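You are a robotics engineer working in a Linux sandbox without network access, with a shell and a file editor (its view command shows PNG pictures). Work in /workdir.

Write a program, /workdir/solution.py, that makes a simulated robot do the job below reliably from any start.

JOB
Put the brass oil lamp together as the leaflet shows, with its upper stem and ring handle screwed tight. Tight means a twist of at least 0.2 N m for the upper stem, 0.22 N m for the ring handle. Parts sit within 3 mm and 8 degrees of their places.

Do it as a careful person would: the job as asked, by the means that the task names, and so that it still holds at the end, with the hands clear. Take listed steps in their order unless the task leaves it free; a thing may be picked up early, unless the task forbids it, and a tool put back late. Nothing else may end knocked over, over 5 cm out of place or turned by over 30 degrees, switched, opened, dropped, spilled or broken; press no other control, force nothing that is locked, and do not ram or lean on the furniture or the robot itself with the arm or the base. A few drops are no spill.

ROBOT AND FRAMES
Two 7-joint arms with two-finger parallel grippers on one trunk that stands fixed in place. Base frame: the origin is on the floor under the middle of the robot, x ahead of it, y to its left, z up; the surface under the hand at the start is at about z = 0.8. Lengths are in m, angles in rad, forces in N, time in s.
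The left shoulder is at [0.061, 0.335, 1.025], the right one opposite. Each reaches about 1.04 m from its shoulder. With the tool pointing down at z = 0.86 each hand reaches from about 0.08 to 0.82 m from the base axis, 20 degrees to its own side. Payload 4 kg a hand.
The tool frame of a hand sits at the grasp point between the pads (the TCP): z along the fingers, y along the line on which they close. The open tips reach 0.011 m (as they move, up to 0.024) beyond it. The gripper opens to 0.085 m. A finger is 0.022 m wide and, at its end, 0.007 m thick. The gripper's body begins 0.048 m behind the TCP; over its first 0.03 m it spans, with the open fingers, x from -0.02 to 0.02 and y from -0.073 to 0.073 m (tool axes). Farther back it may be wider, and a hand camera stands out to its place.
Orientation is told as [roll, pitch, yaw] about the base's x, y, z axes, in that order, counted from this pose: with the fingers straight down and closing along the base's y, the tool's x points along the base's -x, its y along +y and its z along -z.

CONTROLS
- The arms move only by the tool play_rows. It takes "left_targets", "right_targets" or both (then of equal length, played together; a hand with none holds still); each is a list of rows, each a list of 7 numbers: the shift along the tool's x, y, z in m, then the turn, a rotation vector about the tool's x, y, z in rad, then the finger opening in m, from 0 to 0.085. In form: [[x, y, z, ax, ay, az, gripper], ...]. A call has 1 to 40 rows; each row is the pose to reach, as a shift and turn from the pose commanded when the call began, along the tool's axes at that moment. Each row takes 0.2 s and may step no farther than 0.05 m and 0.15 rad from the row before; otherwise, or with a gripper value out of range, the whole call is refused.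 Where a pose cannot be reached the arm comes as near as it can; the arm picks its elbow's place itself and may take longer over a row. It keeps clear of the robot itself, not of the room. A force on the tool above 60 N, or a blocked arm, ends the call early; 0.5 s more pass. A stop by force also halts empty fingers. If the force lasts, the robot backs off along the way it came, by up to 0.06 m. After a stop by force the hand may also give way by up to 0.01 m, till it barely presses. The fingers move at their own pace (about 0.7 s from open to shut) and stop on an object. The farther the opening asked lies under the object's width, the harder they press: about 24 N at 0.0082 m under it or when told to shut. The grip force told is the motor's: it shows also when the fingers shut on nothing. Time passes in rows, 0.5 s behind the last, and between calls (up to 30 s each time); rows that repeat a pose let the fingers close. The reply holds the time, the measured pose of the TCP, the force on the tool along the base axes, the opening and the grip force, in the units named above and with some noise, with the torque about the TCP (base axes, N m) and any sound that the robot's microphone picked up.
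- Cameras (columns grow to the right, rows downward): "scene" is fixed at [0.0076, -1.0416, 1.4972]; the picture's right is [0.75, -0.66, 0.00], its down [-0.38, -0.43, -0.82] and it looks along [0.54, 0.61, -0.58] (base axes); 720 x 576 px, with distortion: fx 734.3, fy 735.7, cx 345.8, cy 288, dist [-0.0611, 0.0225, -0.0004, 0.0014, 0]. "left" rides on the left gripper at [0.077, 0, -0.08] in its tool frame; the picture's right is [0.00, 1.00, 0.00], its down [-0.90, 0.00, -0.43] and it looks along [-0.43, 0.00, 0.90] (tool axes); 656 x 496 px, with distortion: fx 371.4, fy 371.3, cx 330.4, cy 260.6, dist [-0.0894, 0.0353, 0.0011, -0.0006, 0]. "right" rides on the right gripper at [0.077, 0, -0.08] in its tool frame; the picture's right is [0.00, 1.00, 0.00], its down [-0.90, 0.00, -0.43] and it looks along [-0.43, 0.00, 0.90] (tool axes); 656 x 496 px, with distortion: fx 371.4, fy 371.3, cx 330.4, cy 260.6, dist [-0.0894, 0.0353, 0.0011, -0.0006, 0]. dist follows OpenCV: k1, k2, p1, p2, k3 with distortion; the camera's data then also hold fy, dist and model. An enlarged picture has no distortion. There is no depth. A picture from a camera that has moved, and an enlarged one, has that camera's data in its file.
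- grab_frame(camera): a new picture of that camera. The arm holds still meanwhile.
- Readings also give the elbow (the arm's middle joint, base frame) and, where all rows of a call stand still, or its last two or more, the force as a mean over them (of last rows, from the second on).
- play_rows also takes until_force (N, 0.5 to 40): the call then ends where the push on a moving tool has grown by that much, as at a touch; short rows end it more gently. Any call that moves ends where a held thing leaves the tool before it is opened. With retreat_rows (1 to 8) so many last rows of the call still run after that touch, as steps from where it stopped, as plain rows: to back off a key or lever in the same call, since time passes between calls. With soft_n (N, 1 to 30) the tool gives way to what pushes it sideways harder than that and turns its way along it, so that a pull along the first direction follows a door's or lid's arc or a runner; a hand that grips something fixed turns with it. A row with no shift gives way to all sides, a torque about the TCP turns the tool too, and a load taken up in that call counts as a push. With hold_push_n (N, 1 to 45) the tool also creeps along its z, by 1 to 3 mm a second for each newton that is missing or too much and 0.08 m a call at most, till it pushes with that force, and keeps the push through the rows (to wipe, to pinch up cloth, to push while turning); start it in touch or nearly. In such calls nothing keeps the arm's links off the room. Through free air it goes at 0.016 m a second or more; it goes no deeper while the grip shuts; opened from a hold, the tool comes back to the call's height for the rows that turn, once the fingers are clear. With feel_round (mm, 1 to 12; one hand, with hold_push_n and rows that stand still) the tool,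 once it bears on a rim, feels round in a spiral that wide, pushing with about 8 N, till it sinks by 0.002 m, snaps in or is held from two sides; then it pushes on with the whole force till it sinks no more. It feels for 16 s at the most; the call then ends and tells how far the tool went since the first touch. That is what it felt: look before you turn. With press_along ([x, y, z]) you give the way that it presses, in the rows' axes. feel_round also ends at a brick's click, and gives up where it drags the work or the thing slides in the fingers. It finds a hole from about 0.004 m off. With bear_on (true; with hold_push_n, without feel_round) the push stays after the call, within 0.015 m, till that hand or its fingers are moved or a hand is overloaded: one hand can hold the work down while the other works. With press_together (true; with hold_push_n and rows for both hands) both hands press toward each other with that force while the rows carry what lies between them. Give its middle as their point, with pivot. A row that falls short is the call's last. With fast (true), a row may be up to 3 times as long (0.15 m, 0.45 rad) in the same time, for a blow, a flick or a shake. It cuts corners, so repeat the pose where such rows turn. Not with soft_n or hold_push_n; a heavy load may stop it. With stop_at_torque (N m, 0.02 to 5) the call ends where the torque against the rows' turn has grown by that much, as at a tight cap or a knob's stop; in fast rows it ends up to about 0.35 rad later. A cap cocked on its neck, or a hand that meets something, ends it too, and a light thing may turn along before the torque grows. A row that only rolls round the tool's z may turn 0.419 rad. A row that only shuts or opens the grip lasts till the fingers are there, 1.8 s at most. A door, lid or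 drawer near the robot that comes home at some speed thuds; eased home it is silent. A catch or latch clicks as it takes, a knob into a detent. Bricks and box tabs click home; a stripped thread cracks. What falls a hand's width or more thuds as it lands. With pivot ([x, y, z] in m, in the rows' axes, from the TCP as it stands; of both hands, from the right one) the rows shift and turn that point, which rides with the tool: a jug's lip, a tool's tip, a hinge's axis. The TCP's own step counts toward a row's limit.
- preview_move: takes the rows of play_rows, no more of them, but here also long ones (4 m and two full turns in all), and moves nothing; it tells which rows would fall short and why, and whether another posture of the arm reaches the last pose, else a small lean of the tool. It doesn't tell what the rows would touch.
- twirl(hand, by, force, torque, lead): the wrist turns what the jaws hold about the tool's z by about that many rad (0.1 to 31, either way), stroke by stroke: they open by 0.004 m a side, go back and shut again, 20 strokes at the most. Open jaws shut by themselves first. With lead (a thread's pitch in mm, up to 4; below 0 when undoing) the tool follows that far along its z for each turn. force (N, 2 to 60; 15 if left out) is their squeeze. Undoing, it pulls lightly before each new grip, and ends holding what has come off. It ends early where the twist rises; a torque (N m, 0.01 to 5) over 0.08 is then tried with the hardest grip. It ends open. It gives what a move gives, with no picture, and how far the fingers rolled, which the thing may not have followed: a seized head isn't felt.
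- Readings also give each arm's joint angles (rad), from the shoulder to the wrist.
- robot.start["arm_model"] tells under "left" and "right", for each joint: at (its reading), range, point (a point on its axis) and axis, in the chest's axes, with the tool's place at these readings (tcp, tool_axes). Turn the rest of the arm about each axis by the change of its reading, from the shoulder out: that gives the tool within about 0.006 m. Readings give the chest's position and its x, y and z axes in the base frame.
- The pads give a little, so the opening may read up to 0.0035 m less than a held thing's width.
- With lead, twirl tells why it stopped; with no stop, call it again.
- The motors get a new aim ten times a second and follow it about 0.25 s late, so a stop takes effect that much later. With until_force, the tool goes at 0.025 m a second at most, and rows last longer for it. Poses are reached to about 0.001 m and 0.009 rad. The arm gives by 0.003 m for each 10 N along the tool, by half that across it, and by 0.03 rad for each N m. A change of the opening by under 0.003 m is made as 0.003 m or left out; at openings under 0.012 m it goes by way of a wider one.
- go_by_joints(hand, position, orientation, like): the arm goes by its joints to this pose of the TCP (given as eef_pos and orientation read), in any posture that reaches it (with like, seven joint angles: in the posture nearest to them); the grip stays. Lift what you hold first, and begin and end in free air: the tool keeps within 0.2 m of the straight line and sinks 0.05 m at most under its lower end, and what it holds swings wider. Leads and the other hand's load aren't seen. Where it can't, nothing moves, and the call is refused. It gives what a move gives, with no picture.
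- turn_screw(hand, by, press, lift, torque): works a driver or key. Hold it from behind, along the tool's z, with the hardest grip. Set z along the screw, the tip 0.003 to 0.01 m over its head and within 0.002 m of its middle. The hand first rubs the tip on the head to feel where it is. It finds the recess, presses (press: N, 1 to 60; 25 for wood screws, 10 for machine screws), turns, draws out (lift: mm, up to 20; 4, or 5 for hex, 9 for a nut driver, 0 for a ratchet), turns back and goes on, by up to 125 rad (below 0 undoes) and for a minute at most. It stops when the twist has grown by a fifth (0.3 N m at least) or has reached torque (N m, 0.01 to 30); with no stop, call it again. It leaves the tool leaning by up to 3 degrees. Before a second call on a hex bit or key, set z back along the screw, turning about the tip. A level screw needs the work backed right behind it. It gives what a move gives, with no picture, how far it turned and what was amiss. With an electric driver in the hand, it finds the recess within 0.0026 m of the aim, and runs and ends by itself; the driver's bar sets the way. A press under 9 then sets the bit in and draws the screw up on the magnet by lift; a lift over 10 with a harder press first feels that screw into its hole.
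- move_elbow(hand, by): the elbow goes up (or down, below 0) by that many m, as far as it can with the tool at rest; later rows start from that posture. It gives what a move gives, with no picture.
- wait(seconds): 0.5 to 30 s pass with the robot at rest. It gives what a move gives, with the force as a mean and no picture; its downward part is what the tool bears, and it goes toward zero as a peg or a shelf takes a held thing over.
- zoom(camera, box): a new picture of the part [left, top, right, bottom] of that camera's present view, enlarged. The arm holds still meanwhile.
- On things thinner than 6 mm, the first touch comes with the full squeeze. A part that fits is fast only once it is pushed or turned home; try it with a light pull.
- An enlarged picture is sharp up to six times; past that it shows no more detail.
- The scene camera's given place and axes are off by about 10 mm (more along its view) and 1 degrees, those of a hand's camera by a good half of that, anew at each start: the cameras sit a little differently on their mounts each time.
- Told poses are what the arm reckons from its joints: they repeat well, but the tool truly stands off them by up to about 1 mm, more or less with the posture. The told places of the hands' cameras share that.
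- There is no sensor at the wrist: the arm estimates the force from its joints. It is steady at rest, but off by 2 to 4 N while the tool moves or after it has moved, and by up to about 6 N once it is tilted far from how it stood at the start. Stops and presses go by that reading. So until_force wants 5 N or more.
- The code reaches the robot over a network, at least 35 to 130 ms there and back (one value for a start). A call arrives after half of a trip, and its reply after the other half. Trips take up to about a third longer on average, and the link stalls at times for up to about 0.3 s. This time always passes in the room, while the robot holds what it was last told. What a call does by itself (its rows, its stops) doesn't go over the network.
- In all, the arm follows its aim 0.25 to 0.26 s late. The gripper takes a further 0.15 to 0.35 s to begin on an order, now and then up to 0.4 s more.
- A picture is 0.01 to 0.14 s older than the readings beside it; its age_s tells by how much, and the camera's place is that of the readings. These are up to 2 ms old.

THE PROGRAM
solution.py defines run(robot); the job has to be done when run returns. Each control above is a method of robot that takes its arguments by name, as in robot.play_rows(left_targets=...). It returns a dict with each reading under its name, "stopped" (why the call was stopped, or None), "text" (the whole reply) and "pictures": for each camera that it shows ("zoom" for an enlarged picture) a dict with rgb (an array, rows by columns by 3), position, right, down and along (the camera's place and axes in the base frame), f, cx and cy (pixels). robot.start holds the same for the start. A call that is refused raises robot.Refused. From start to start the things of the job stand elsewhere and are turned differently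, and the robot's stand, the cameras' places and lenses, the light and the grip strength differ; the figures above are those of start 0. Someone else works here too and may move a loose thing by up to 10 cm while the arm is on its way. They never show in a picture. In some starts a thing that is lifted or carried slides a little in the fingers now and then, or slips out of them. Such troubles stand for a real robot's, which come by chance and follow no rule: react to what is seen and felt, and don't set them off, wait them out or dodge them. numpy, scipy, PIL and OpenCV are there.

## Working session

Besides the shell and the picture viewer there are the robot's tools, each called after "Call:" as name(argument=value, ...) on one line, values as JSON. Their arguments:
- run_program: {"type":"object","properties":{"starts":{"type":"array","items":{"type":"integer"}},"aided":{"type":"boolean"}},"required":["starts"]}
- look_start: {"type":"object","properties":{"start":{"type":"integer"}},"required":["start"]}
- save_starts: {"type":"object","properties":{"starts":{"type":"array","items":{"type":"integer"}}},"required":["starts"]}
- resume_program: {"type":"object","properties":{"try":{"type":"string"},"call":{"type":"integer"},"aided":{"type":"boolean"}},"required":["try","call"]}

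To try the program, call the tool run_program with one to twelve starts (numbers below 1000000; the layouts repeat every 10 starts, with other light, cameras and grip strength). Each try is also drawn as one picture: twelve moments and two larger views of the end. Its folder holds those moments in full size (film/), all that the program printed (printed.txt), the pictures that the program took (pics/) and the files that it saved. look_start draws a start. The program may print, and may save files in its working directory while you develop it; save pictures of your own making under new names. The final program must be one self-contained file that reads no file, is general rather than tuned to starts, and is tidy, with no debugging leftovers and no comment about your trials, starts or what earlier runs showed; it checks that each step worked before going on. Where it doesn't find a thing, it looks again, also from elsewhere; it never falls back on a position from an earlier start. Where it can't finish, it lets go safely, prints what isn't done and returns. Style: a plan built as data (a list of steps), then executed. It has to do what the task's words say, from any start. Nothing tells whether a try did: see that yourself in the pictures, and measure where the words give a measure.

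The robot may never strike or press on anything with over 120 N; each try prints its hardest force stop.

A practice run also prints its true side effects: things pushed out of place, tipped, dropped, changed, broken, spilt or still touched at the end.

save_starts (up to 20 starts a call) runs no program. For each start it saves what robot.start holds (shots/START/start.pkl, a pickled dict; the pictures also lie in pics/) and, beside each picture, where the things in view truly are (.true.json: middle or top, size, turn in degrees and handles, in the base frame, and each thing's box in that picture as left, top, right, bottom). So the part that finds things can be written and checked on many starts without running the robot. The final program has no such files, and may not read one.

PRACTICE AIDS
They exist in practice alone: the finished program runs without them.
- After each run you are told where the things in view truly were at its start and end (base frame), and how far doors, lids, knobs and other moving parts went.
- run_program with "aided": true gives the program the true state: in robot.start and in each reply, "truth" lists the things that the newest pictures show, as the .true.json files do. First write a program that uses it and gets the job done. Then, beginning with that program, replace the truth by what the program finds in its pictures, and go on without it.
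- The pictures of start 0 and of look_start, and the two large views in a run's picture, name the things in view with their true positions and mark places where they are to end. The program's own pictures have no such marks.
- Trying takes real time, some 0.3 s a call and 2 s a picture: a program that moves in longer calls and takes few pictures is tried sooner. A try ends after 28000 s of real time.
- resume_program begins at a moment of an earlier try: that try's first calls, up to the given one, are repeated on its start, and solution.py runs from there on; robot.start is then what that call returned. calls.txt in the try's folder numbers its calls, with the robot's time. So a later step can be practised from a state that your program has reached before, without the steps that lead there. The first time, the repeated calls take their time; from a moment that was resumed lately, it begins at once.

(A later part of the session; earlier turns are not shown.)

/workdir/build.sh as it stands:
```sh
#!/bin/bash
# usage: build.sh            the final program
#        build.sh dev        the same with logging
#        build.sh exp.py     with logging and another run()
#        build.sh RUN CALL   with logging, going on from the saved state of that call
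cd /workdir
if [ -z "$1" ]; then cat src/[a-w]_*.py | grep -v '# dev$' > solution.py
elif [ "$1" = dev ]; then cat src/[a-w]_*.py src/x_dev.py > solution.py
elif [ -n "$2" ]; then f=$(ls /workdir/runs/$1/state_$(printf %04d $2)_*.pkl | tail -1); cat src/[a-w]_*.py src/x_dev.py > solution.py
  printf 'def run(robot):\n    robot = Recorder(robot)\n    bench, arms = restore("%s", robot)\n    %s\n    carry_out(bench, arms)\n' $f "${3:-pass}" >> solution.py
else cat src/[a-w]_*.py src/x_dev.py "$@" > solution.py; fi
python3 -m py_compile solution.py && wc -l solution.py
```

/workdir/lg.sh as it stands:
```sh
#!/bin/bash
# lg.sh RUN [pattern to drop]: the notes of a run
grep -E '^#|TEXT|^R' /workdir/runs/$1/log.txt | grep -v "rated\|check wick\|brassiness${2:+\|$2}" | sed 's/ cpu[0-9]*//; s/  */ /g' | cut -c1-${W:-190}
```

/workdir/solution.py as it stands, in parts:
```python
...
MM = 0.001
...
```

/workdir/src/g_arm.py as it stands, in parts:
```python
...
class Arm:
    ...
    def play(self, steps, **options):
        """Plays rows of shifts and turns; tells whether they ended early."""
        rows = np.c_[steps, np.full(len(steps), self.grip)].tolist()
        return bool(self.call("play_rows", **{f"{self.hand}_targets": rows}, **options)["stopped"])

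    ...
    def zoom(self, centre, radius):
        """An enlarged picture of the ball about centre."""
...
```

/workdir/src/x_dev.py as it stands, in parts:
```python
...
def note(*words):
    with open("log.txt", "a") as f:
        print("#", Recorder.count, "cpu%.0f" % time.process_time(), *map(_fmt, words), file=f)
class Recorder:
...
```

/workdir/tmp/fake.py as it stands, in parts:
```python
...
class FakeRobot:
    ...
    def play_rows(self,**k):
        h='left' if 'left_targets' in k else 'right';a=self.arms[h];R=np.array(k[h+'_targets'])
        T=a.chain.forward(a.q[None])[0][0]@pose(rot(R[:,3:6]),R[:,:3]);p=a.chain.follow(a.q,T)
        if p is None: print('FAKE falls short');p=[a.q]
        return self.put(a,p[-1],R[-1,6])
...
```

```bash
cd /workdir && ls runs/031_start41/film runs/031_start41/pics | head -30; W=190 ./lg.sh 031_start41 | awk '$2>=385 && $2<=420 || $2>=640 && $2<=780' | cut -c1-200
```

```text
runs/031_start41/film:
00_0s.png
01_55s.png
02_125s.png
03_254s.png
04_391s.png
05_603s.png
06_873s.png
07_1079s.png
08_1330s.png
09_1729s.png
10_2132s.png
11_2611s.png

runs/031_start41/pics:
000_left.json
000_left.png
000_right.json
000_right.png
000_scene.json
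000_scene.png
009_left.json
009_left.png
011_left.json
011_left.png
014_left.json
014_left.png
016_left.json
016_left.png
019_left.json
# 387 check lamp foot [0.89 0.78] [ 50. 233.] [-0.39 -0.5 0.57] [-0. 0. 0.]
# 387 check oil font [0.52 0.56] [455. 436.] [ 0.61 0.65 -0.9 ] [ 0. -0. -0.09]
# 387 check font lid [0.58 0.61] [212. 239.] [-0.41 0.83 -0.29] [-0.41 0.26 0.19]
# 387 CHECKPOINT s9
# 387 plan upper stem right 1.41 w26 | tilt 23 az 2 camz -0.38 open 44 c 0.28 | tilt 70 az 105 camz 0.94 open 44 c 0.50
# 392 pick upper stem right [0.75] [270.] [0.91 0.23 0.04] -0.19
# 395 gripped 25.20 26.20 40.9
# 402 sight upper stem [0.78 0.63] [0.91 0.22 0.19] [-0.17 0.58 0.46] lamp [0.78 0.96] [95. 34.] [ 0.49 -0.14 -0.62] -0.00
# 404 over [-0.15 -0.35 -0.05]
# 405 entry False [-0.15 -0.35 -7.85]
# 410 shoved lamp foot [-7.74 0.18 0. ] -0.00
# 410 shoved oil font [ 6.86 -0.76 -0.25] 0.22
# 410 check lamp foot [nan 0.2] [ 0. 13.] [-0.28 0.21 0. ] [ 0. 0. -0.]
# 410 check oil font [0.52 0.44] [462. 380.] [-0.15 0.05 0.02] [ 0. -0. 0.13]
# 410 check upper stem [0.19 0.17] [293. 269.] [0.43 0.45 0.47] [-0.5 0.39 -0.08]
# 418 shoved lamp foot [ 6.38 -0.27 0.06] -0.00
# 418 check lamp foot [ nan nan 0.83] [ 0. 0. 192.] [1.01 0.21 0.27] [ 0. -0. -0.]
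# 418 check upper stem [0.67 0.66 0.55] [263. 268. 130.] [-0.65 -0.57 -0.02] [0.11 0.07 0.03]
# 418 CHECKPOINT s10
# 418 screw right 0.19 [ 0.4 0.84 -0.37 0.62 0.27 1.71 0.17]
# 642 shoved oil font [-6.71 0.65 -0.31] 3.41
# 642 check lamp foot [ nan 0.93] [ 0. 154.] [ 0.2 0.06 -0.04] [ 0. -0. -0.]
# 642 check oil font [0.61 0.51] [429. 437.] [ 0.23 -0.13 0.26] [0. 0. 0.09]
# 642 check upper stem [0.75 0.62] [229. 241.] [-0.42 0.29 -0.8 ] [-0.48 0. 0.08]
# 663 check oil font [0.54 0.55 0.4 ] [335. 164. 143.] [ 0.06 -1.11 -0.18] [ 0. -0. -0.26]
# 663 check oil font [0.6 0.6 0.36] [253. 374. 178.] [-0.23 0.08 0.28] [ 0. -0. 0.12]
# 663 check oil font [0.61 0.76 0.45] [326. 130. 159.] [-0.05 0.77 -0.06] [-0. -0. 0.05]
# 663 SETBACK screw the upper stem not in its seat: wick holder, wick holder, wick holder
# 663 CHECKPOINT trouble
# 704 sites 4 (wick holder wick holder wick holder)
# 726 sites 3 (wick holder wick holder)
# 747 sites 2 (wick holder)
# 760 sites 2 (wick holder)
# 777 plan wick holder None
# 777 plan wick holder None
# 777 plan wick holder None
# 777 plan wick holder None
# 777 SETBACK mount the wick holder there is no way to take the wick holder
# 777 CHECKPOINT trouble
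```

View /workdir/runs/031_start41/film.png

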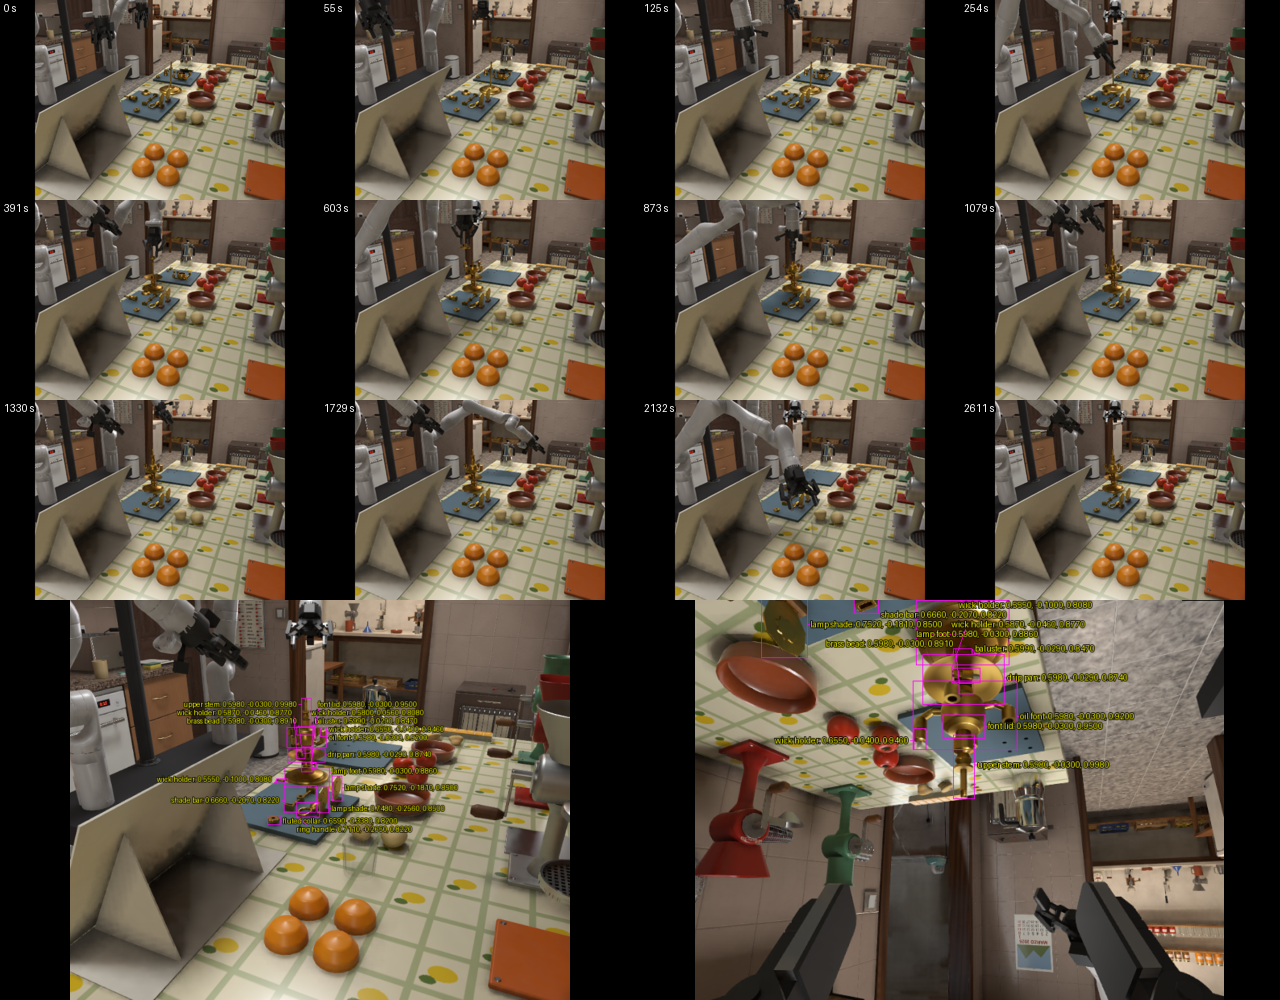

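```bash
cd /workdir && python3 -c "
import cv2,numpy as np
ims=[cv2.imread('runs/031_start41/film/'+n) for n in ('05_603s.png','06_873s.png','07_1079s.png')]
print(ims[0].shape)
h,w=ims[0].shape[:2]
c=[cv2.resize(i[int(h*.17):int(h*.55),int(w*.37):int(w*.58)],None,fx=3,fy=3,interpolation=cv2.INTER_CUBIC) for i in ims]
cv2.imwrite('tmp/o.png',np.hstack(c))
"; grep -n "check wick" runs/031_start41/log.txt | sed -n '10,40p' | cut -c1-150; awk '$1>=402 && $1<=409' runs/031_start41/log.txt | sed 's/play_rows //; s/  */ /g' | cut -c1-200
```

```text
(400, 640, 3)
472:# 361 cpu73 check wick holder [0.59 0.6 ] [73. 68.] [ 0.4   0.04 -0.49] [ 0.04 -0.33 -0.24]
510:# 387 cpu76 check wick holder [0.54 0.47] [78. 90.] [ 0.14 -0.14  0.37] [-0.14 -0.04  0.47]
511:# 387 cpu76 check wick holder [0.73 0.56] [74. 88.] [-0.39 -0.51  0.1 ] [-0.08 -0.14  0.15]
512:# 387 cpu76 check wick holder [0.4  0.57] [76. 82.] [-0.42 -0.3  -0.37] [ 0.03 -0.48  0.07]
513:# 387 cpu76 check wick holder [0.6  0.63] [80. 80.] [ 0.21  0.27 -0.11] [-0.01  0.16  0.05]
549:# 410 cpu82 check wick holder [0.71 0.69] [81. 78.] [ 0.19  0.44 -0.05] [-0.46 -0.62  0.14]
550:# 410 cpu82 check wick holder [0.65 0.79] [76. 15.] [-0.59 -0.57 -0.24] [-0.44 -0.2  -0.04]
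551:# 410 cpu82 check wick holder [0.45  nan] [74.  0.] [ 0.13 -0.04 -0.25] [ 0.05 -0.17 -0.13]
552:# 410 cpu82 check wick holder [0.69 0.65] [73. 81.] [ 0.91 -0.15 -0.43] [-0.42  0.02 -0.14]
861:# 642 cpu87 check wick holder [0.14 0.2 ] [87. 89.] [-0.11  0.65 -0.04] [-0.39  0.32 -0.09]
862:# 642 cpu87 check wick holder [0.32 0.34] [84. 91.] [-1.32  0.25 -0.07] [ 0.3  -0.58  0.02]
863:# 642 cpu87 check wick holder [0.49 0.6 ] [82. 84.] [-0.1   0.28 -0.25] [ 0.29  0.06 -0.03]
864:# 642 cpu87 check wick holder [0.24 0.29] [81. 80.] [-0.91 -0.69 -0.12] [ 0.39  0.17 -0.1 ]
888:# 663 cpu89 check wick holder [0.28 0.04 0.16] [87. 89. 93.] [-0.8   1.17  0.75] [ 0.31 -0.18  0.2 ]
890:# 663 cpu89 check wick holder [0.19 0.26 0.32] [80. 84. 80.] [ 0.04 -0.86 -0.37] [ 0.88 -0.04 -0.2 ]
892:# 663 cpu89 check wick holder [0.15 0.2  0.31] [78. 88. 76.] [-0.44 -0.25 -0.02] [-0.74  0.15 -0.06]
402 zoom l {'box': [205, 157, 389, 296]}
403 t652 r n6 [ 8.4 41.1 39.69 0.36 -0.48 -0.38 0. ] -> [604.2 -49.3 999.8] F [-0.3 -3.9 -2.5] M [ 0.09 0.17 -0.39] gap 25.2/41 
404 t653 r n3 [-4.82 0.12 1.83 0.04 0.03 0.1 0. ] -> [604.2 -49.6 994.6] F [-0.9 -3.1 -1.2] M [-0.04 0.16 -0.36] gap 25.2/41 
405 t656 r n12 [-11.09 0.14 4.47 0.2 -0.09 0.02 0. ] {'until_force': 6} -> [604.2 -49.6 982.8] F [ 0.2 -4.5 -0.3] M [-0.13 0.2 -0.04] gap 25.2/41 
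406 zoom l {'box': [266, 170, 375, 252]}
407 t657 r n1 [ 0. 0. 0. 0. 0. 0. 44.2] -> [604.3 -49.6 982.8] F [ 1.1 -3.7 0.1] M [-0.06 0.25 -0.13] gap 44.4/0 
408 t659 r n4 [ -0.48 -0.36 -45. 0. 0. 0. 44.2 ] -> [614.7 -89.9 997.9] F [ 1.9 -3.9 -1.2] M [ 0.12 0.26 -0.23] gap 44.4/0 
409 zoom l {'box': [176, 85, 465, 303]}
```

View /workdir/tmp/o.png

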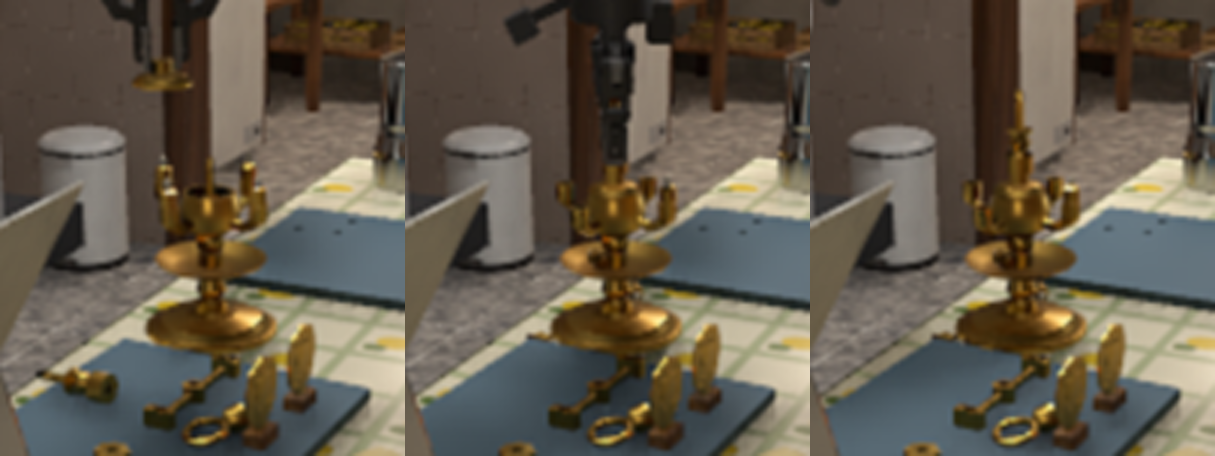

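```bash
cd /workdir && cat > tmp/x1.py <<'E'
def look(robot, tag=""):
    r = robot.zoom(camera="left", box=[176, 85, 465, 303])
    T = r["truth"]
    note("TRUE", tag, *["%s %.0f" % (t["name"].split()[-1], t["yaw"]) for t in T if t["name"].split()[-1] in ("foot", "font", "stem", "bar", "handle")],
         "stemz", [round(t["centre"][2] * 1000) for t in T if t["name"] == "upper stem"], "wicks", [round(t["centre"][2] * 1000) for t in T if t["name"] == "wick holder"])
def rows(robot, by, step, grip, lead=0.0, **k):
    a = np.linspace(0, by, 1 + int(np.ceil(abs(by) / step)))[1:] if by else np.zeros(1)
    return robot.play_rows(right_targets=np.c_[np.outer(a, (0, 0, lead / (2 * np.pi), 0, 0, 1)), np.full(len(a), grip)].tolist(), **k)
def run(robot):
    robot = Recorder(robot)
    look(robot, "start")
    for n, (by, step, lim) in enumerate([(3.13, .2, .23), (.07, .035, .42), (2.45, .2, .23), (.07, .035, .42), (0, 0, 0), (3.14, .2, .23), (.07, .035, .42), (3.14, .2, .23)] + [(.07, .035, .42)] * 8):
        if not by:
            rows(robot, -3.14, .4, .044); look(robot, "back"); continue
        rows(robot, 0, 0, 0.0)
        rows(robot, by, step, 0.0, .0016, stop_at_torque=lim)
        look(robot, "rolled")
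        rows(robot, 0, 0, 0.044)
    look(robot, "end")
E
./build.sh tmp/x1.py
```

```text
2503 solution.py
```

Call:
resume_program(try="031_start41", call=466, aided=true)

```text
start 41: the program ran to its end; ended at 842 s after 64 calls; force stops 0; side effects: none; picture: runs/032_start41/film.png
truly, at the start (base frame, m): lamp foot middle [0.7, -0.01, 0.886], turned -90.0 degrees; baluster middle [0.585, 0.2, 0.833], turned -90.0 degrees; drip pan middle [0.68, 0.355, 0.821], turned -96.0 degrees; brass bead middle [0.562, 0.123, 0.823], turned -165.0 degrees; oil font middle [0.71, 0.16, 0.834], turned -45.0 degrees; wick holder middle [0.57, 0.32, 0.822], turned -90.0 degrees; wick holder middle [0.57, 0.27, 0.822], turned -90.0 degrees; wick holder middle [0.556, 0.382, 0.808], turned 177.0 degrees; wick holder middle [0.62, 0.27, 0.822], turned -90.0 degrees; font lid middle [0.605, -0.135, 0.824], turned 150.0 degrees; shade bar middle [0.666, -0.207, 0.822], turned -93.0 degrees; fluted collar middle [0.659, -0.338, 0.82], turned -157.0 degrees; lamp shade middle [0.752, -0.181, 0.85], turned -3.0 degrees; lamp shade middle [0.748, -0.256, 0.85], turned -3.0 degrees; upper stem middle [0.567, -0.24, 0.826], turned 90.0 degrees; ring handle middle [0.711, -0.265, 0.822], turned -39.0 degrees
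truly, at the end (base frame, m): lamp foot middle [0.598, -0.03, 0.886], turned -90.0 degrees; baluster middle [0.599, -0.029, 0.847], turned 120.0 degrees; drip pan middle [0.599, -0.029, 0.874], turned 126.0 degrees; brass bead middle [0.598, -0.03, 0.891], turned -112.0 degrees; oil font middle [0.598, -0.029, 0.92], turned -107.0 degrees; wick holder middle [0.653, -0.047, 0.946], turned -93.0 degrees; wick holder middle [0.58, -0.085, 0.946], turned -90.0 degrees; wick holder middle [0.615, 0.026, 0.946], turned 77.0 degrees; wick holder middle [0.542, -0.013, 0.946], turned -107.0 degrees; font lid middle [0.598, -0.029, 0.95], turned 5.0 degrees; shade bar middle [0.666, -0.207, 0.822], turned -93.0 degrees; fluted collar middle [0.659, -0.338, 0.82], turned -157.0 degrees; lamp shade middle [0.752, -0.181, 0.85], turned -3.0 degrees; lamp shade middle [0.748, -0.256, 0.85], turned -3.0 degrees; upper stem middle [0.598, -0.03, 0.998], turned -79.0 degrees; ring handle middle [0.711, -0.265, 0.822], turned -39.0 degrees
```

```bash
cd /workdir; grep -v zoom runs/032_start41/log.txt | sed 's/play_rows //; s/  */ /g; s/stopped in row \([0-9]*\).*/STOP\1/; s/ cpu[0-9]*//; s/{.stop_at_torque.: //' | cut -c1-150 | head -50
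```

```text
# 1 TRUE start foot -90 font -105 bar -93 stem -22 handle -39 stemz (998) wicks (946 946 946 946)
2 t779 r n1 [0. 0. 0. 0. 0. 0. 0.] -> [598.6 -29.9 994.7] F [-1. 0. 1.] M [-0.18 0.04 -0.01] gap 26.8/41 
3 t780 r n16 [ 0. 0. 0.8 0. 0. 179.35 0. ] 0.23} -> [598.5 -29.8 994.6] F [0.1 0.5 0.3] M [-0.15 -0.05 0.01] gap 26.0/41 STOP5
# 4 TRUE rolled foot -90 font -105 bar -93 stem -67 handle -39 stemz (998) wicks (946 946 946 946)
5 t782 r n1 [ 0. 0. 0. 0. 0. 0. 44.] -> [598.5 -29.8 994.6] F [0.3 0.4 0.2] M [-0.1 -0.02 0.01] gap 44.0/0 
6 t784 r n1 [0. 0. 0. 0. 0. 0. 0.] -> [598.5 -29.8 994.6] F [0.3 0.2 0.2] M [-0.06 -0.01 0.02] gap 26.0/41 
7 t785 r n2 [0. 0. 0.02 0. 0. 4.01 0. ] 0.42} -> [598.5 -29.8 994.6] F [1.1 0.1 0.1] M [-0.21 0.1 0.39] gap 26.0/41 
# 8 TRUE rolled foot -90 font -105 bar -93 stem -70 handle -39 stemz (998) wicks (946 946 946 946)
9 t786 r n1 [ 0. 0. 0. 0. 0. 0. 44.] -> [598.5 -29.8 994.7] F [0.4 0.4 0.1] M [-0.13 0.11 -0.04] gap 44.0/0 
10 t788 r n1 [0. 0. 0. 0. 0. 0. 0.] -> [598.5 -29.8 994.7] F [0.6 0.3 0.1] M [-0.01 0.15 -0.01] gap 26.0/40 
11 t789 r n13 [ 0. 0. 0.62 0. 0. 140.38 0. ] 0.23} -> [598.5 -29.7 994.7] F [-0.3 1. 0. ] M [-0.25 -0.05 0. ] gap 25.6/40 STOP2
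# 12 TRUE rolled foot -90 font -105 bar -93 stem -73 handle -39 stemz (998) wicks (946 946 946 946)
13 t790 r n1 [ 0. 0. 0. 0. 0. 0. 44.] -> [598.5 -29.8 994.8] F [-0.2 0.4 -0.1] M [-0.19 -0.02 -0.07] gap 44.0/0 
14 t792 r n1 [0. 0. 0. 0. 0. 0. 0.] -> [598.5 -29.8 994.8] F [0. 0.4 0.3] M [-0.16 0.01 -0.01] gap 25.6/40 
15 t793 r n2 [0. 0. 0.02 0. 0. 4.01 0. ] 0.42} -> [598.5 -29.7 994.8] F [-0.3 -0.3 1. ] M [-0.17 0.03 0.04] gap 25.6/40 STOP2
# 16 TRUE rolled foot -90 font -106 bar -93 stem -74 handle -39 stemz (998) wicks (946 946 946 946)
17 t794 r n1 [ 0. 0. 0. 0. 0. 0. 44.] -> [598.6 -29.8 994.9] F [-0.3 -0.4 0.9] M [-0.16 0.04 -0.02] gap 44.0/0 
18 t798 r n8 [ -0. -0. -0. -0. -0. -179.92 44. ] -> [598.5 -30. 994.6] F [0.1 0.2 1.1] M [-0.24 -0.04 0.07] gap 44.0/0 
# 19 TRUE back foot -90 font -106 bar -93 stem -74 handle -39 stemz (998) wicks (946 946 946 946)
20 t800 r n1 [0. 0. 0. 0. 0. 0. 0.] -> [598.4 -29.8 994.6] F [-0.3 0.7 1.1] M [-0.23 -0.07 0.16] gap 25.6/41 
21 t801 r n16 [ 0. 0. 0.8 0. 0. 179.92 0. ] 0.23} -> [598.4 -29.8 994.6] F [0.2 0.8 0.7] M [-0.2 0.11 0.06] gap 25.6/40 STOP2
# 22 TRUE rolled foot -90 font -106 bar -93 stem -77 handle -39 stemz (998) wicks (946 946 946 946)
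23 t802 r n1 [ 0. 0. 0. 0. 0. 0. 44.] -> [598.4 -29.8 994.6] F [0.3 0.3 0.7] M [-0.18 0.12 0.04] gap 44.8/0 
24 t803 r n1 [0. 0. 0. 0. 0. 0. 0.] -> [598.4 -29.8 994.7] F [0.4 0.2 0.8] M [-0.19 0.11 0.06] gap 25.6/41 
25 t804 r n2 [0. 0. 0.02 0. 0. 4.01 0. ] 0.42} -> [598.3 -29.8 994.7] F [0.3 0.7 0.7] M [-0.28 0.13 -0.01] gap 25.6/41 STOP2
# 26 TRUE rolled foot -90 font -106 bar -93 stem -77 handle -39 stemz (998) wicks (946 946 946 946)
27 t806 r n1 [ 0. 0. 0. 0. 0. 0. 44.] -> [598.3 -29.8 994.7] F [0.3 0.7 0.7] M [-0.28 0.15 -0.04] gap 43.6/0 
28 t808 r n1 [0. 0. 0. 0. 0. 0. 0.] -> [598.3 -29.8 994.7] F [0.2 0.9 0.7] M [-0.43 0.1 -0.01] gap 25.6/40 
29 t809 r n16 [ 0. 0. 0.8 0. 0. 179.92 0. ] 0.23} -> [598.1 -29.9 994.7] F [-0.8 0.8 0.2] M [-0.29 -0.11 0.04] gap 25.6/41 STOP2
# 30 TRUE rolled foot -90 font -106 bar -93 stem -77 handle -39 stemz (998) wicks (946 946 946 946)
31 t810 r n1 [ 0. 0. 0. 0. 0. 0. 44.] -> [598.1 -29.9 994.8] F [-1. 0.7 0.2] M [-0.31 -0.11 0.02] gap 43.6/0 
32 t812 r n1 [0. 0. 0. 0. 0. 0. 0.] -> [598.1 -29.9 994.8] F [-0.9 0.6 0.4] M [-0.19 -0.08 0.05] gap 25.6/40 
33 t813 r n2 [0. 0. 0.02 0. 0. 4.01 0. ] 0.42} -> [598.2 -29.9 994.8] F [0.9 0.5 0.2] M [-0.24 0.09 -0.03] gap 25.6/41 STOP2
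# 34 TRUE rolled foot -90 font -106 bar -93 stem -78 handle -39 stemz (998) wicks (946 946 946 946)
35 t814 r n1 [ 0. 0. 0. 0. 0. 0. 44.] -> [598.2 -29.9 994.8] F [0.8 0.5 0.2] M [-0.25 0.08 -0.07] gap 43.6/0 
36 t816 r n1 [0. 0. 0. 0. 0. 0. 0.] -> [598.2 -29.9 994.9] F [0.9 0.4 0.2] M [-0.27 0.08 -0.03] gap 25.6/41 
37 t816 r n2 [0. 0. 0.02 0. 0. 4.01 0. ] 0.42} -> [598.2 -29.9 994.9] F [0.3 1.1 1. ] M [-0.35 0.01 0.06] gap 25.6/41 STOP2
# 38 TRUE rolled foot -90 font -106 bar -93 stem -78 handle -39 stemz (998) wicks (946 946 946 946)
39 t818 r n1 [ 0. 0. 0. 0. 0. 0. 44.] -> [598.2 -29.9 994.9] F [0.2 0.9 1. ] M [-0.29 0.03 0.03] gap 43.6/0 
40 t819 r n1 [0. 0. 0. 0. 0. 0. 0.] -> [598.3 -29.9 994.9] F [0.3 0.9 1.1] M [-0.26 0.04 0.05] gap 25.6/41 
41 t820 r n2 [0. 0. 0.02 0. 0. 4.01 0. ] 0.42} -> [598.2 -29.9 994.9] F [ 0.3 -0.5 1.8] M [-0.12 0.16 0.05] gap 25.6/41 STOP2
# 42 TRUE rolled foot -90 font -106 bar -93 stem -78 handle -39 stemz (998) wicks (946 946 946 946)
43 t822 r n1 [ 0. 0. 0. 0. 0. 0. 44.] -> [598.2 -29.8 994.9] F [ 0.2 -0.4 1.8] M [-0.14 0.15 0.01] gap 44.0/0 
44 t823 r n1 [0. 0. 0. 0. 0. 0. 0.] -> [598.2 -29.8 995. ] F [ 0.2 -0.5 1.8] M [-0.12 0.16 0.04] gap 25.6/41 
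45 t824 r n2 [0. 0. 0.02 0. 0. 4.01 0. ] 0.42} -> [598.2 -29.9 995. ] F [ 0.9 -0.1 1.5] M [-0.23 0.19 0.01] gap 25.6/41 STOP2
# 46 TRUE rolled foot -90 font -107 bar -93 stem -78 handle -39 stemz (998) wicks (946 946 946 946)
47 t825 r n1 [ 0. 0. 0. 0. 0. 0. 44.] -> [598.2 -29.9 995. ] F [ 0.9 -0.2 1.5] M [-0.17 0.21 -0.03] gap 44.0/0 
48 t827 r n1 [0. 0. 0. 0. 0. 0. 0.] -> [598.2 -29.9 995. ] F [ 1. -0.2 1.7] M [-0.07 0.22 0.02] gap 25.6/41 
49 t828 r n2 [0. 0. 0.02 0. 0. 4.01 0. ] 0.42} -> [598.2 -29.9 995. ] F [0.5 0. 0.8] M [-0.24 0.12 0.05] gap 25.6/40 STOP2
# 50 TRUE rolled foot -90 font -107 bar -93 stem -79 handle -39 stemz (998) wicks (946 946 946 946)
```

```bash
cd /workdir && awk '$1>=423 && $1<=461 || $1>=501 && $1<=535' runs/031_start41/log.txt | grep -v "^#" | sed 's/play_rows r //; s/  */ /g; s/stopped in row \([0-9]*\).*/STOP\1/; s/ cpu[0-9]*//; s/{.stop_at_torque.: //; s/\[ *0. 0. 0. 0. 0. 0. /[/' | cut -c1-150; grep -n TEXT runs/031_start41/log.txt | head
```

```text
423 zoom r {'box': [147, 174, 518, 454]}
424 zoom l {'box': [249, 158, 392, 266]}
425 t684 n1 [-0.61 -0.48 0.09 0.11 -0. 0.3 44. ] -> [ 599.1 -30.6 1044.8] F [0.2 0.2 0.8] M [-0.18 0.05 -0.01] gap 44.0/0 
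426 t686 n9 [-0.72 -0.23 44.79 -0.4 -0.23 -0.27 44. ] {'until_force': 12} -> [ 597.8 -30.5 1000.2] F [0.3 0.7 1.8] M [-0.29 0.11 0.13] gap 44.0/0 
427 t688 n1 [0.] -> [ 597.8 -30.6 1000.5] F [0.7 0.5 1.5] M [-0.29 0.12 0.15] gap 26.8/41 
428 t691 n14 [ 0. 0. 0.71 0. 0. 159.77 0. ] 0.23} -> [ 599. -29. 1000.3] F [3.9 2.8 1.6] M [ 0.06 -0.11 0.07] gap 26.8/41 
429 t692 n1 [44.] -> [ 599. -29. 1000.4] F [-0.6 -0.5 1.4] M [-0.1 -0.1 0.06] gap 44.0/0 
430 t696 n8 [ -0. -0. -0. -0. -0. -180.01 44. ] -> [ 597.7 -31. 1000. ] F [-0.6 -0.8 0.5] M [-0.05 0. 0.04] gap 44.0/0 
431 t697 n1 [ 1.38 0.14 -0. 0. 0. 0. 44. ] -> [ 598. -29.4 1000.3] F [-0.2 -1.3 1.4] M [ 0.06 -0.13 -0.01] gap 44.0/0 
432 t698 n1 [0.] -> [598.3 -29.7 999.8] F [ 1.3 -0.7 0.9] M [-0.04 -0.14 -0.01] gap 26.8/41 
433 t703 n16 [ 0. 0. 0.77 0. 0. 173.58 0. ] 0.23} -> [598.8 -29.8 999.1] F [0.2 0.1 0.9] M [-0.11 0.02 -0.1 ] gap 26.8/41 
434 t705 n1 [44.] -> [598.8 -29.8 999.1] F [0.1 0. 0.9] M [-0.13 0.01 -0.07] gap 44.0/0 
435 t708 n8 [ -0. -0. -0. -0. -0. -180.01 44. ] -> [598.6 -29.5 998.6] F [ 0.8 -0.1 0.7] M [-0.17 0.23 0.02] gap 44.0/0 
436 t709 n1 [-0.25 0.03 -0. 0. 0. 0. 44. ] -> [598.5 -29.4 998.7] F [ 0.7 -0.3 0.8] M [-0.13 0.23 0.02] gap 44.0/0 
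437 t711 n1 [0.] -> [598.6 -29.6 998.8] F [3. 0.9 1.2] M [-0.1 0.12 0.04] gap 26.8/41 
438 t714 n16 [ 0. 0. 0.79 0. 0. 177.31 0. ] 0.23} -> [598.2 -30.1 998.2] F [1.4 0.5 0.8] M [-0.23 0.2 0.02] gap 26.8/41 
439 t716 n1 [44.] -> [598.2 -30.1 998.2] F [1. 0.5 0.6] M [-0.22 0.18 0.04] gap 44.0/0 
440 t720 n8 [ -0. -0. -0. -0. -0. -180.01 44. ] -> [597.8 -29.5 997.9] F [-0.2 -0.2 0.8] M [-0.13 0.01 0.09] gap 44.0/0 
441 t720 n1 [-0.18 0.67 0. 0. 0. 0. 44. ] -> [599.3 -30.4 998.6] F [-0.3 -0.2 1.2] M [-0.13 0.02 0.01] gap 44.0/0 
442 t722 n1 [0.] -> [598.5 -30. 998.3] F [ 0.1 -0.2 1.3] M [-0.06 0.03 0.04] gap 26.8/41 
443 t726 n16 [ 0. 0. 0.8 0. 0. 180.01 0. ] 0.23} -> [598.6 -29.5 997.8] F [-1.5 1.6 0.6] M [ 0.05 -0.02 0.08] gap 26.8/41 
444 t728 n1 [44.] -> [598.7 -30.1 998. ] F [ 0.3 -0.5 1. ] M [0. 0.03 0.02] gap 44.0/0 
445 t731 n8 [ -0. -0. -0. -0. -0. -180.01 44. ] -> [598.5 -30.3 997.2] F [ 0.1 0.1 -0.2] M [-0.12 -0.01 -0.07] gap 44.0/0 
446 t732 n1 [ 0.54 -0.1 -0. 0. 0. 0. 44. ] -> [598.4 -29.4 997.8] F [-0.3 -0.6 0.1] M [-0.13 -0.03 -0.06] gap 44.0/0 
447 t734 n1 [0.] -> [598.6 -29.5 997.8] F [ 0.4 -0.5 0.3] M [-0.13 -0.06 -0.07] gap 26.8/41 
448 t739 n16 [ 0. 0. 0.8 0. 0. 179.37 0. ] 0.23} -> [598.7 -30.1 997. ] F [-0.1 -0.4 0.4] M [-0.09 0.01 -0.02] gap 26.8/41 
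449 t741 n1 [44.] -> [598.7 -30.1 997.1] F [-0.5 -0.3 0.4] M [-0.1 -0.01 0.01] gap 43.6/0 
450 t744 n8 [ -0. -0. -0. -0. -0. -180.01 44. ] -> [598.5 -29.9 996. ] F [ 0.2 -0.7 1.7] M [-0.06 0.08 0.02] gap 43.6/0 
451 t745 n1 [ 0.13 0.12 0. 0. 0. 0. 44. ] -> [598.7 -29.9 996.6] F [ 0.2 -0.6 1.9] M [-0.1 0.05 0.01] gap 43.6/0 
452 t747 n1 [0.] -> [598.7 -29.5 996.7] F [-2.2 -0.7 1.2] M [-0.13 0.02 -0.09] gap 26.8/41 
453 t754 n16 [ 0. 0. 0.8 0. 0. 179.6 0. ] 0.23} -> [598.7 -30.2 996. ] F [-2. -0.5 0.5] M [-0.13 0.12 -0.07] gap 26.8/41 
454 t755 n1 [44.] -> [599.5 -29.6 996.1] F [0. 0.4 0.9] M [-0.18 -0.09 -0.01] gap 43.6/0 
455 t758 n8 [ -0. -0. -0. -0. -0. -180.01 44. ] -> [599.1 -29.7 995.8] F [-0.8 0.2 0.5] M [-0.21 -0.14 -0.03] gap 43.6/0 
456 t759 n1 [-0.25 -0.35 -0. 0. 0. 0. 44. ] -> [599. -29.6 995.9] F [-0.5 0.1 0.1] M [-0.18 -0.08 -0.04] gap 43.6/0 
457 t761 n1 [0.] -> [598.7 -29.5 996.1] F [-1.7 0.3 0.5] M [-0.19 -0.01 -0.04] gap 26.4/40 
458 t766 n16 [ 0. 0. 0.8 0. 0. 178.91 0. ] 0.23} -> [598.7 -29.9 995.4] F [0.2 0.9 0.5] M [-0.23 -0.01 -0.05] gap 26.4/41 
459 t767 n1 [44.] -> [598.7 -29.9 995.5] F [-0.1 1.1 0.5] M [-0.23 -0.02 -0.02] gap 43.6/0 
460 t771 n8 [ -0. -0. -0. -0. -0. -180.01 44. ] -> [598.7 -29.4 995.3] F [ 0.4 -0.1 -0.4] M [-0.22 -0.04 0.01] gap 43.6/0 
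461 t772 n1 [-0.29 0.07 0. 0. 0. 0. 44. ] -> [599.3 -30.4 995. ] F [0.4 0.1 0.1] M [-0.21 -0.01 -0.05] gap 43.6/0 
501 t833 n1 [44.] -> [597.6 -30.3 994.8] F [0.8 0. 1.1] M [-0.17 0.14 -0.03] gap 44.0/0 
502 t835 n1 [0.] -> [597.6 -30.3 994.9] F [ 0.8 -0.2 1.1] M [-0.14 0.15 0.01] gap 25.6/41 
503 t836 n2 [0. 0. 0.02 0. 0. 4.01 0. ] 0.42} -> [597.5 -30.4 994.9] F [0.5 0.5 1.1] M [-0.26 -0.04 0.07] gap 25.6/40 STOP2
504 t838 n1 [44.] -> [597.5 -30.4 994.9] F [0.7 0.7 0.9] M [-0.24 0.02 -0.01] gap 44.0/0 
505 t839 n1 [0.] -> [597.5 -30.4 995. ] F [0.9 0.5 1.1] M [-0.14 0.05 0.03] gap 25.6/40 
506 t840 n2 [0. 0. 0.02 0. 0. 4.01 0. ] 0.42} -> [597.5 -30.4 994.9] F [ 1.5 -0.2 0.8] M [-0.09 0.11 0.22] gap 25.6/40 STOP2
507 t841 n1 [44.] -> [597.5 -30.4 995. ] F [1.1 0. 0.9] M [-0.16 0.11 0.04] gap 44.0/0 
508 t843 n1 [0.] -> [597.5 -30.4 995. ] F [1.2 0.1 1. ] M [-0.09 0.13 0.08] gap 25.6/41 
509 t844 n2 [0. 0. 0.02 0. 0. 4.01 0. ] 0.42} -> [597.5 -30.3 995.1] F [ 0.4 -0.2 1.3] M [-0.05 -0.02 0. ] gap 25.6/41 STOP2
510 t846 n1 [44.] -> [597.6 -30.3 995.2] F [ 0.4 -0.3 1.3] M [-0.05 -0.03 -0.03] gap 44.0/0 
511 t847 n1 [0.] -> [597.5 -30.3 995.2] F [ 0.4 -0.5 1.3] M [ 0.01 -0.01 0. ] gap 25.6/41 
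512 t848 n2 [0. 0. 0.02 0. 0. 4.01 0. ] 0.42} -> [597.6 -30.3 995.2] F [ 1. -0.6 -0.2] M [0. 0.07 0.04] gap 25.6/40 STOP2
513 t849 n1 [44.] -> [597.6 -30.3 995.2] F [ 1. -0.7 -0.2] M [0. 0.06 0.01] gap 44.0/0 
514 t851 n1 [0.] -> [597.6 -30.3 995.3] F [ 1.1 -0.7 -0.1] M [0. 0.06 0.05] gap 25.6/40 
515 t852 n2 [0. 0. 0.02 0. 0. 4.01 0. ] 0.42} -> [597.6 -30.3 995.3] F [ 0.9 -0.2 0.3] M [-0.12 0.16 0.09] gap 25.6/41 STOP2
516 t853 n1 [44.] -> [597.6 -30.2 995.3] F [ 0.8 -0.4 0.2] M [-0.06 0.16 0.05] gap 44.0/0 
517 t855 n1 [0.] -> [597.6 -30.2 995.3] F [ 0.8 -0.4 0.4] M [-0.07 0.16 0.07] gap 25.6/41 
518 t856 n2 [0. 0. 0.02 0. 0. 4.01 0. ] 0.42} -> [597.6 -30.2 995.3] F [0.4 0.3 0.9] M [-0.23 0. 0.1 ] gap 25.6/41 STOP2
519 t857 n1 [44.] -> [597.6 -30.2 995.3] F [0.3 0.3 0.8] M [-0.21 0.01 0.05] gap 44.0/0 
520 t859 n1 [0.] -> [597.6 -30.2 995.4] F [0.5 0.2 1. ] M [-0.11 0.04 0.09] gap 25.6/40 
521 t860 n16 [ 0. 0. 0.8 0. 0. 180.01 0. ] 0.23} -> [597.5 -30.3 995.3] F [0.7 0.4 1. ] M [-0.1 0.11 -0.07] gap 25.6/41 STOP2
522 t861 n1 [44.] -> [597.5 -30.3 995.3] F [0.6 0.5 0.8] M [-0.09 0.1 -0.09] gap 44.0/0 
523 t862 n1 [0.] -> [597.5 -30.3 995.4] F [0.6 0.4 0.9] M [-0.09 0.11 -0.07] gap 25.6/41 
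524 t863 n2 [0. 0. 0.02 0. 0. 4.01 0. ] 0.42} -> [597.5 -30.3 995.3] F [-0.2 -0.9 0.9] M [-0.04 -0.01 0.07] gap 25.6/40 STOP2
525 t864 n1 [44.] -> [597.5 -30.3 995.4] F [-0.3 -0.6 0.9] M [-0.07 -0.02 -0.03] gap 44.0/0 
526 t866 n1 [0.] -> [597.5 -30.3 995.4] F [ 0. -0.7 1. ] M [0. 0. 0.01] gap 25.6/42 
527 t868 n2 [0. 0. 0.02 0. 0. 4.01 0. ] 0.42} -> [597.5 -30.3 995.4] F [-0.1 0. 1.2] M [-0.01 -0.07 0.02] gap 25.6/40 STOP2
528 t869 n1 [44.] -> [597.5 -30.3 995.4] F [-0.2 -0.1 1.1] M [ 0.02 -0.06 -0.04] gap 44.0/0 
529 t871 n1 [0.] -> [597.4 -30.3 995.4] F [-0.2 0.1 1.2] M [ 0.01 -0.07 0. ] gap 25.6/41 
530 t872 n2 [0. 0. 0.02 0. 0. 4.01 0. ] 0.42} -> [597.4 -30.3 995.4] F [ 0.6 -0.8 1.3] M [-0.02 0.08 -0.06] gap 25.6/40 STOP2
531 t874 n1 [44.] -> [597.4 -30.4 995.4] F [ 0.5 -1.4 1.2] M [ 0.07 0.1 -0.17] gap 44.0/0 
532 t875 n1 [0.] -> [597.4 -30.3 995.4] F [ 0.6 -1.1 1.5] M [ 0.13 0.09 -0.12] gap 25.6/40 
533 t876 n2 [0. 0. 0.02 0. 0. 4.01 0. ] 0.42} -> [597.4 -30.3 995.4] F [ 0.4 -0.6 0.8] M [-0.06 0.05 0.07] gap 25.6/41 STOP2
534 t878 n1 [44.] -> [597.4 -30.4 995.4] F [ 0.5 -0.5 0.8] M [-0.11 0.04 -0.02] gap 44.0/0 
535 t879 n1 [0.] -> [597.4 -30.3 995.4] F [ 0.5 -0.7 0.9] M [-0.07 0.04 0.02] gap 25.6/41 
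590:    TEXT heard: thud, thud, thud
```

```bash
cd /workdir && sed -n 586,592p runs/031_start41/log.txt | cut -c1-260; grep -H -B1 "heard" runs/0*/log.txt | cut -c1-220 | head -40
```

```text
435 t708 play_rows r n8 [  -0.     -0.     -0.     -0.     -0.   -180.01   44.  ]  -> [598.6 -29.5 998.6] F [ 0.8 -0.1  0.7] M [-0.17  0.23  0.02] gap 44.0/0 
436 t709 play_rows r n1 [-0.25  0.03 -0.    0.    0.    0.   44.  ]  -> [598.5 -29.4 998.7] F [ 0.7 -0.3  0.8] M [-0.13  0.23  0.02] gap 44.0/0 
437 t711 play_rows r n1 [0. 0. 0. 0. 0. 0. 0.]  -> [598.6 -29.6 998.8] F [3.  0.9 1.2] M [-0.1   0.12  0.04] gap 26.8/41 
438 t714 play_rows r n16 [  0.     0.     0.79   0.     0.   177.31   0.  ] {'stop_at_torque': 0.23} -> [598.2 -30.1 998.2] F [1.4 0.5 0.8] M [-0.23  0.2   0.02] gap 26.8/41 
    TEXT heard: thud, thud, thud
439 t716 play_rows r n1 [ 0.  0.  0.  0.  0.  0. 44.]  -> [598.2 -30.1 998.2] F [1.  0.5 0.6] M [-0.22  0.18  0.04] gap 44.0/0 
# 439 cpu84 wring 3.14 False twist -0.02 [598.28 -29.83 998.63] 0.61
runs/015_start35/log.txt-399 t608 play_rows l n1 [ 0.   0.   0.   0.   0.   0.  33.8]  -> [609.6 158.8 965.8] F [-0.3 -0.3 -0.4] M [ 0.17 -0.01  0.02] gap 33.6/0 
runs/015_start35/log.txt:    TEXT heard: thud, thud
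runs/015_start35/log.txt-400 t609 play_rows l n4 [  0.91   0.27 -44.99   0.     0.     0.    33.8 ]  -> [ 608.1  157.9 1007.2] F [-0.9 -0.7 -0.6] M [ 0.   -0.09 -0.06] gap 33.6/0 
runs/015_start35/log.txt:    TEXT heard: thud
--
runs/020_start34/log.txt-490 t763 play_rows r n1 [ 2.69 -0.    1.67 -0.16  0.63  1.72  0.  ]  -> [626.4 -90.9 995.9] F [-9.4  0.2  4.8] M [-0.01 -0.1   0.  ] gap 25.6/23 
runs/020_start34/log.txt:    TEXT heard: thud
--
runs/031_start41/log.txt-438 t714 play_rows r n16 [  0.     0.     0.79   0.     0.   177.31   0.  ] {'stop_at_torque': 0.23} -> [598.2 -30.1 998.2] F [1.4 0.5 0.8] M [-0.23  0.2   0.02] gap 26.8/41 
runs/031_start41/log.txt:    TEXT heard: thud, thud, thud
```

```bash
cd /workdir && cat > tmp/xlib.py <<'E'
class Thud(Exception): pass
def look(robot, tag=""):
    r = robot.zoom(camera="left", box=[176, 85, 465, 303])
    T = r["truth"]
    note("TRUE", tag, *["%s %.0f" % (t["name"].split()[-1], t["yaw"]) for t in T if t["name"].split()[-1] in ("foot", "font", "stem", "bar", "handle")],
         "stem", [np.array(t["centre"]) * 1000 for t in T if t["name"] == "upper stem"], "wicks", [round(t["centre"][2] * 1000) for t in T if t["name"] == "wick holder"])
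def play(robot, R, grip, **k):
    r = robot.play_rows(right_targets=np.c_[R, np.full(len(R), grip)].tolist(), **k)
    if "thud" in r["text"]:
        note("KEYS", [k for k in r if not k.startswith(("left", "right"))], r.get("heard"))
        look(robot, "thud"); raise Thud
    return r
def rows(robot, by, step, grip, lead=0.0, **k):
    a = np.linspace(0, by, 1 + int(np.ceil(abs(by) / step)))[1:] if by else np.zeros(1)
    return play(robot, np.outer(a, (0, 0, lead / (2 * np.pi), 0, 0, 1)), grip, **k)
def move(robot, d, grip, n=4, **k):
    return play(robot, np.outer(np.arange(1, n + 1) / n, np.r_[np.array(d) * MM, 0, 0, 0]), grip, **k)
E
cat > tmp/x2.py <<'E'
def run(robot):
    robot = Recorder(robot)
    try:
        for g in (.0258, .0225, .0195, .0165, 0):
            rows(robot, 0, 0, g)
        rows(robot, 0, 0, .044)
        for g in (.0250, .024, .023):
            rows(robot, 0, 0, g); rows(robot, 0, 0, .044)
        for k in range(4):
            rows(robot, 3.14, .4, .044); rows(robot, 0, 0, .023); rows(robot, -3.14, .2, .023, .00125); rows(robot, 0, 0, .044)
        look(robot, "unwound")
        rows(robot, 0, 0, 0.0)
        for a in (1, 2, 3):
            for d in ((0, 0, 1), (0, 0, -1), (1, 0, 0), (-1, 0, 0), (0, 1, 0), (0, -1, 0)):
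                move(robot, np.array(d) * a, 0.0); move(robot, -np.array(d) * a, 0.0)
            look(robot, "pushed %d" % a)
        for a in (1, 2, 3):
            for d in ((0, 0, 1), (1, 0, 0), (0, 1, 0), (0, 0, -1)):
                move(robot, np.array(d) * a, 0.0); rows(robot, 0, 0, .044); move(robot, -np.array(d) * a, .044); rows(robot, 0, 0, 0.0)
            look(robot, "released %d" % a)
    except Thud:
        pass
E
./build.sh tmp/xlib.py "" >/dev/null; cat src/[a-w]_*.py src/x_dev.py tmp/xlib.py tmp/x2.py > solution.py; cat > xb.sh <<'E'
#!/bin/bash
cd /workdir; cat src/[a-w]_*.py src/x_dev.py tmp/xlib.py $1 > solution.py; python3 -m py_compile solution.py
E
chmod +x xb.sh; cat > raw.sh <<'E'
#!/bin/bash
# raw.sh RUN [first last]: the calls of a run, short
awk -v a=${2:-0} -v b=${3:-99999} '{n=($1=="#")?$2:(($1+0>0)?$1:n)} n>=a && n<=b' /workdir/runs/$1/log.txt | grep -v "zoom\|rated" | sed 's/play_rows //; s/  */ /g; s/stopped in row \([0-9]*\).*/STOP\1/; s/ cpu[0-9]*//; s/{.stop_at_torque.: /{/; s/-0\. /0. /g; s/\[ *0. 0. 0. 0. 0. 0. /[g/' | cut -c1-${W:-150}
E
chmod +x raw.sh
```

```text
cat: '': No such file or directory
```

Call:
resume_program(try="031_start41", call=466, aided=true)

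```text
start 41: the program ran to its end; ended at 958 s after 120 calls; force stops 0; side effects: velon stem is still touched; picture: runs/033_start41/film.png
truly, at the start (base frame, m): lamp foot middle [0.7, -0.01, 0.886], turned -90.0 degrees; baluster middle [0.585, 0.2, 0.833], turned -90.0 degrees; drip pan middle [0.68, 0.355, 0.821], turned -96.0 degrees; brass bead middle [0.562, 0.123, 0.823], turned -165.0 degrees; oil font middle [0.71, 0.16, 0.834], turned -45.0 degrees; wick holder middle [0.57, 0.32, 0.822], turned -90.0 degrees; wick holder middle [0.57, 0.27, 0.822], turned -90.0 degrees; wick holder middle [0.556, 0.382, 0.808], turned 177.0 degrees; wick holder middle [0.62, 0.27, 0.822], turned -90.0 degrees; font lid middle [0.605, -0.135, 0.824], turned 150.0 degrees; shade bar middle [0.666, -0.207, 0.822], turned -93.0 degrees; fluted collar middle [0.659, -0.338, 0.82], turned -157.0 degrees; lamp shade middle [0.752, -0.181, 0.85], turned -3.0 degrees; lamp shade middle [0.748, -0.256, 0.85], turned -3.0 degrees; upper stem middle [0.567, -0.24, 0.826], turned 90.0 degrees; ring handle middle [0.711, -0.265, 0.822], turned -39.0 degrees
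truly, at the end (base frame, m): lamp foot middle [0.598, -0.03, 0.886], turned -90.0 degrees; baluster middle [0.599, -0.029, 0.847], turned 121.0 degrees; drip pan middle [0.598, -0.029, 0.874], turned 127.0 degrees; brass bead middle [0.598, -0.03, 0.891], turned -110.0 degrees; oil font middle [0.598, -0.03, 0.92], turned -105.0 degrees; wick holder middle [0.653, -0.044, 0.946], turned -90.0 degrees; wick holder middle [0.583, -0.086, 0.946], turned -87.0 degrees; wick holder middle [0.613, 0.027, 0.946], turned 79.0 degrees; wick holder middle [0.542, -0.015, 0.946], turned -105.0 degrees; font lid middle [0.598, -0.029, 0.95], turned 8.0 degrees; shade bar middle [0.666, -0.207, 0.822], turned -93.0 degrees; fluted collar middle [0.659, -0.338, 0.82], turned -157.0 degrees; lamp shade middle [0.752, -0.181, 0.85], turned -3.0 degrees; lamp shade middle [0.748, -0.256, 0.85], turned -3.0 degrees; upper stem middle [0.598, -0.03, 1.0], turned -35.0 degrees; ring handle middle [0.711, -0.265, 0.822], turned -39.0 degrees
```

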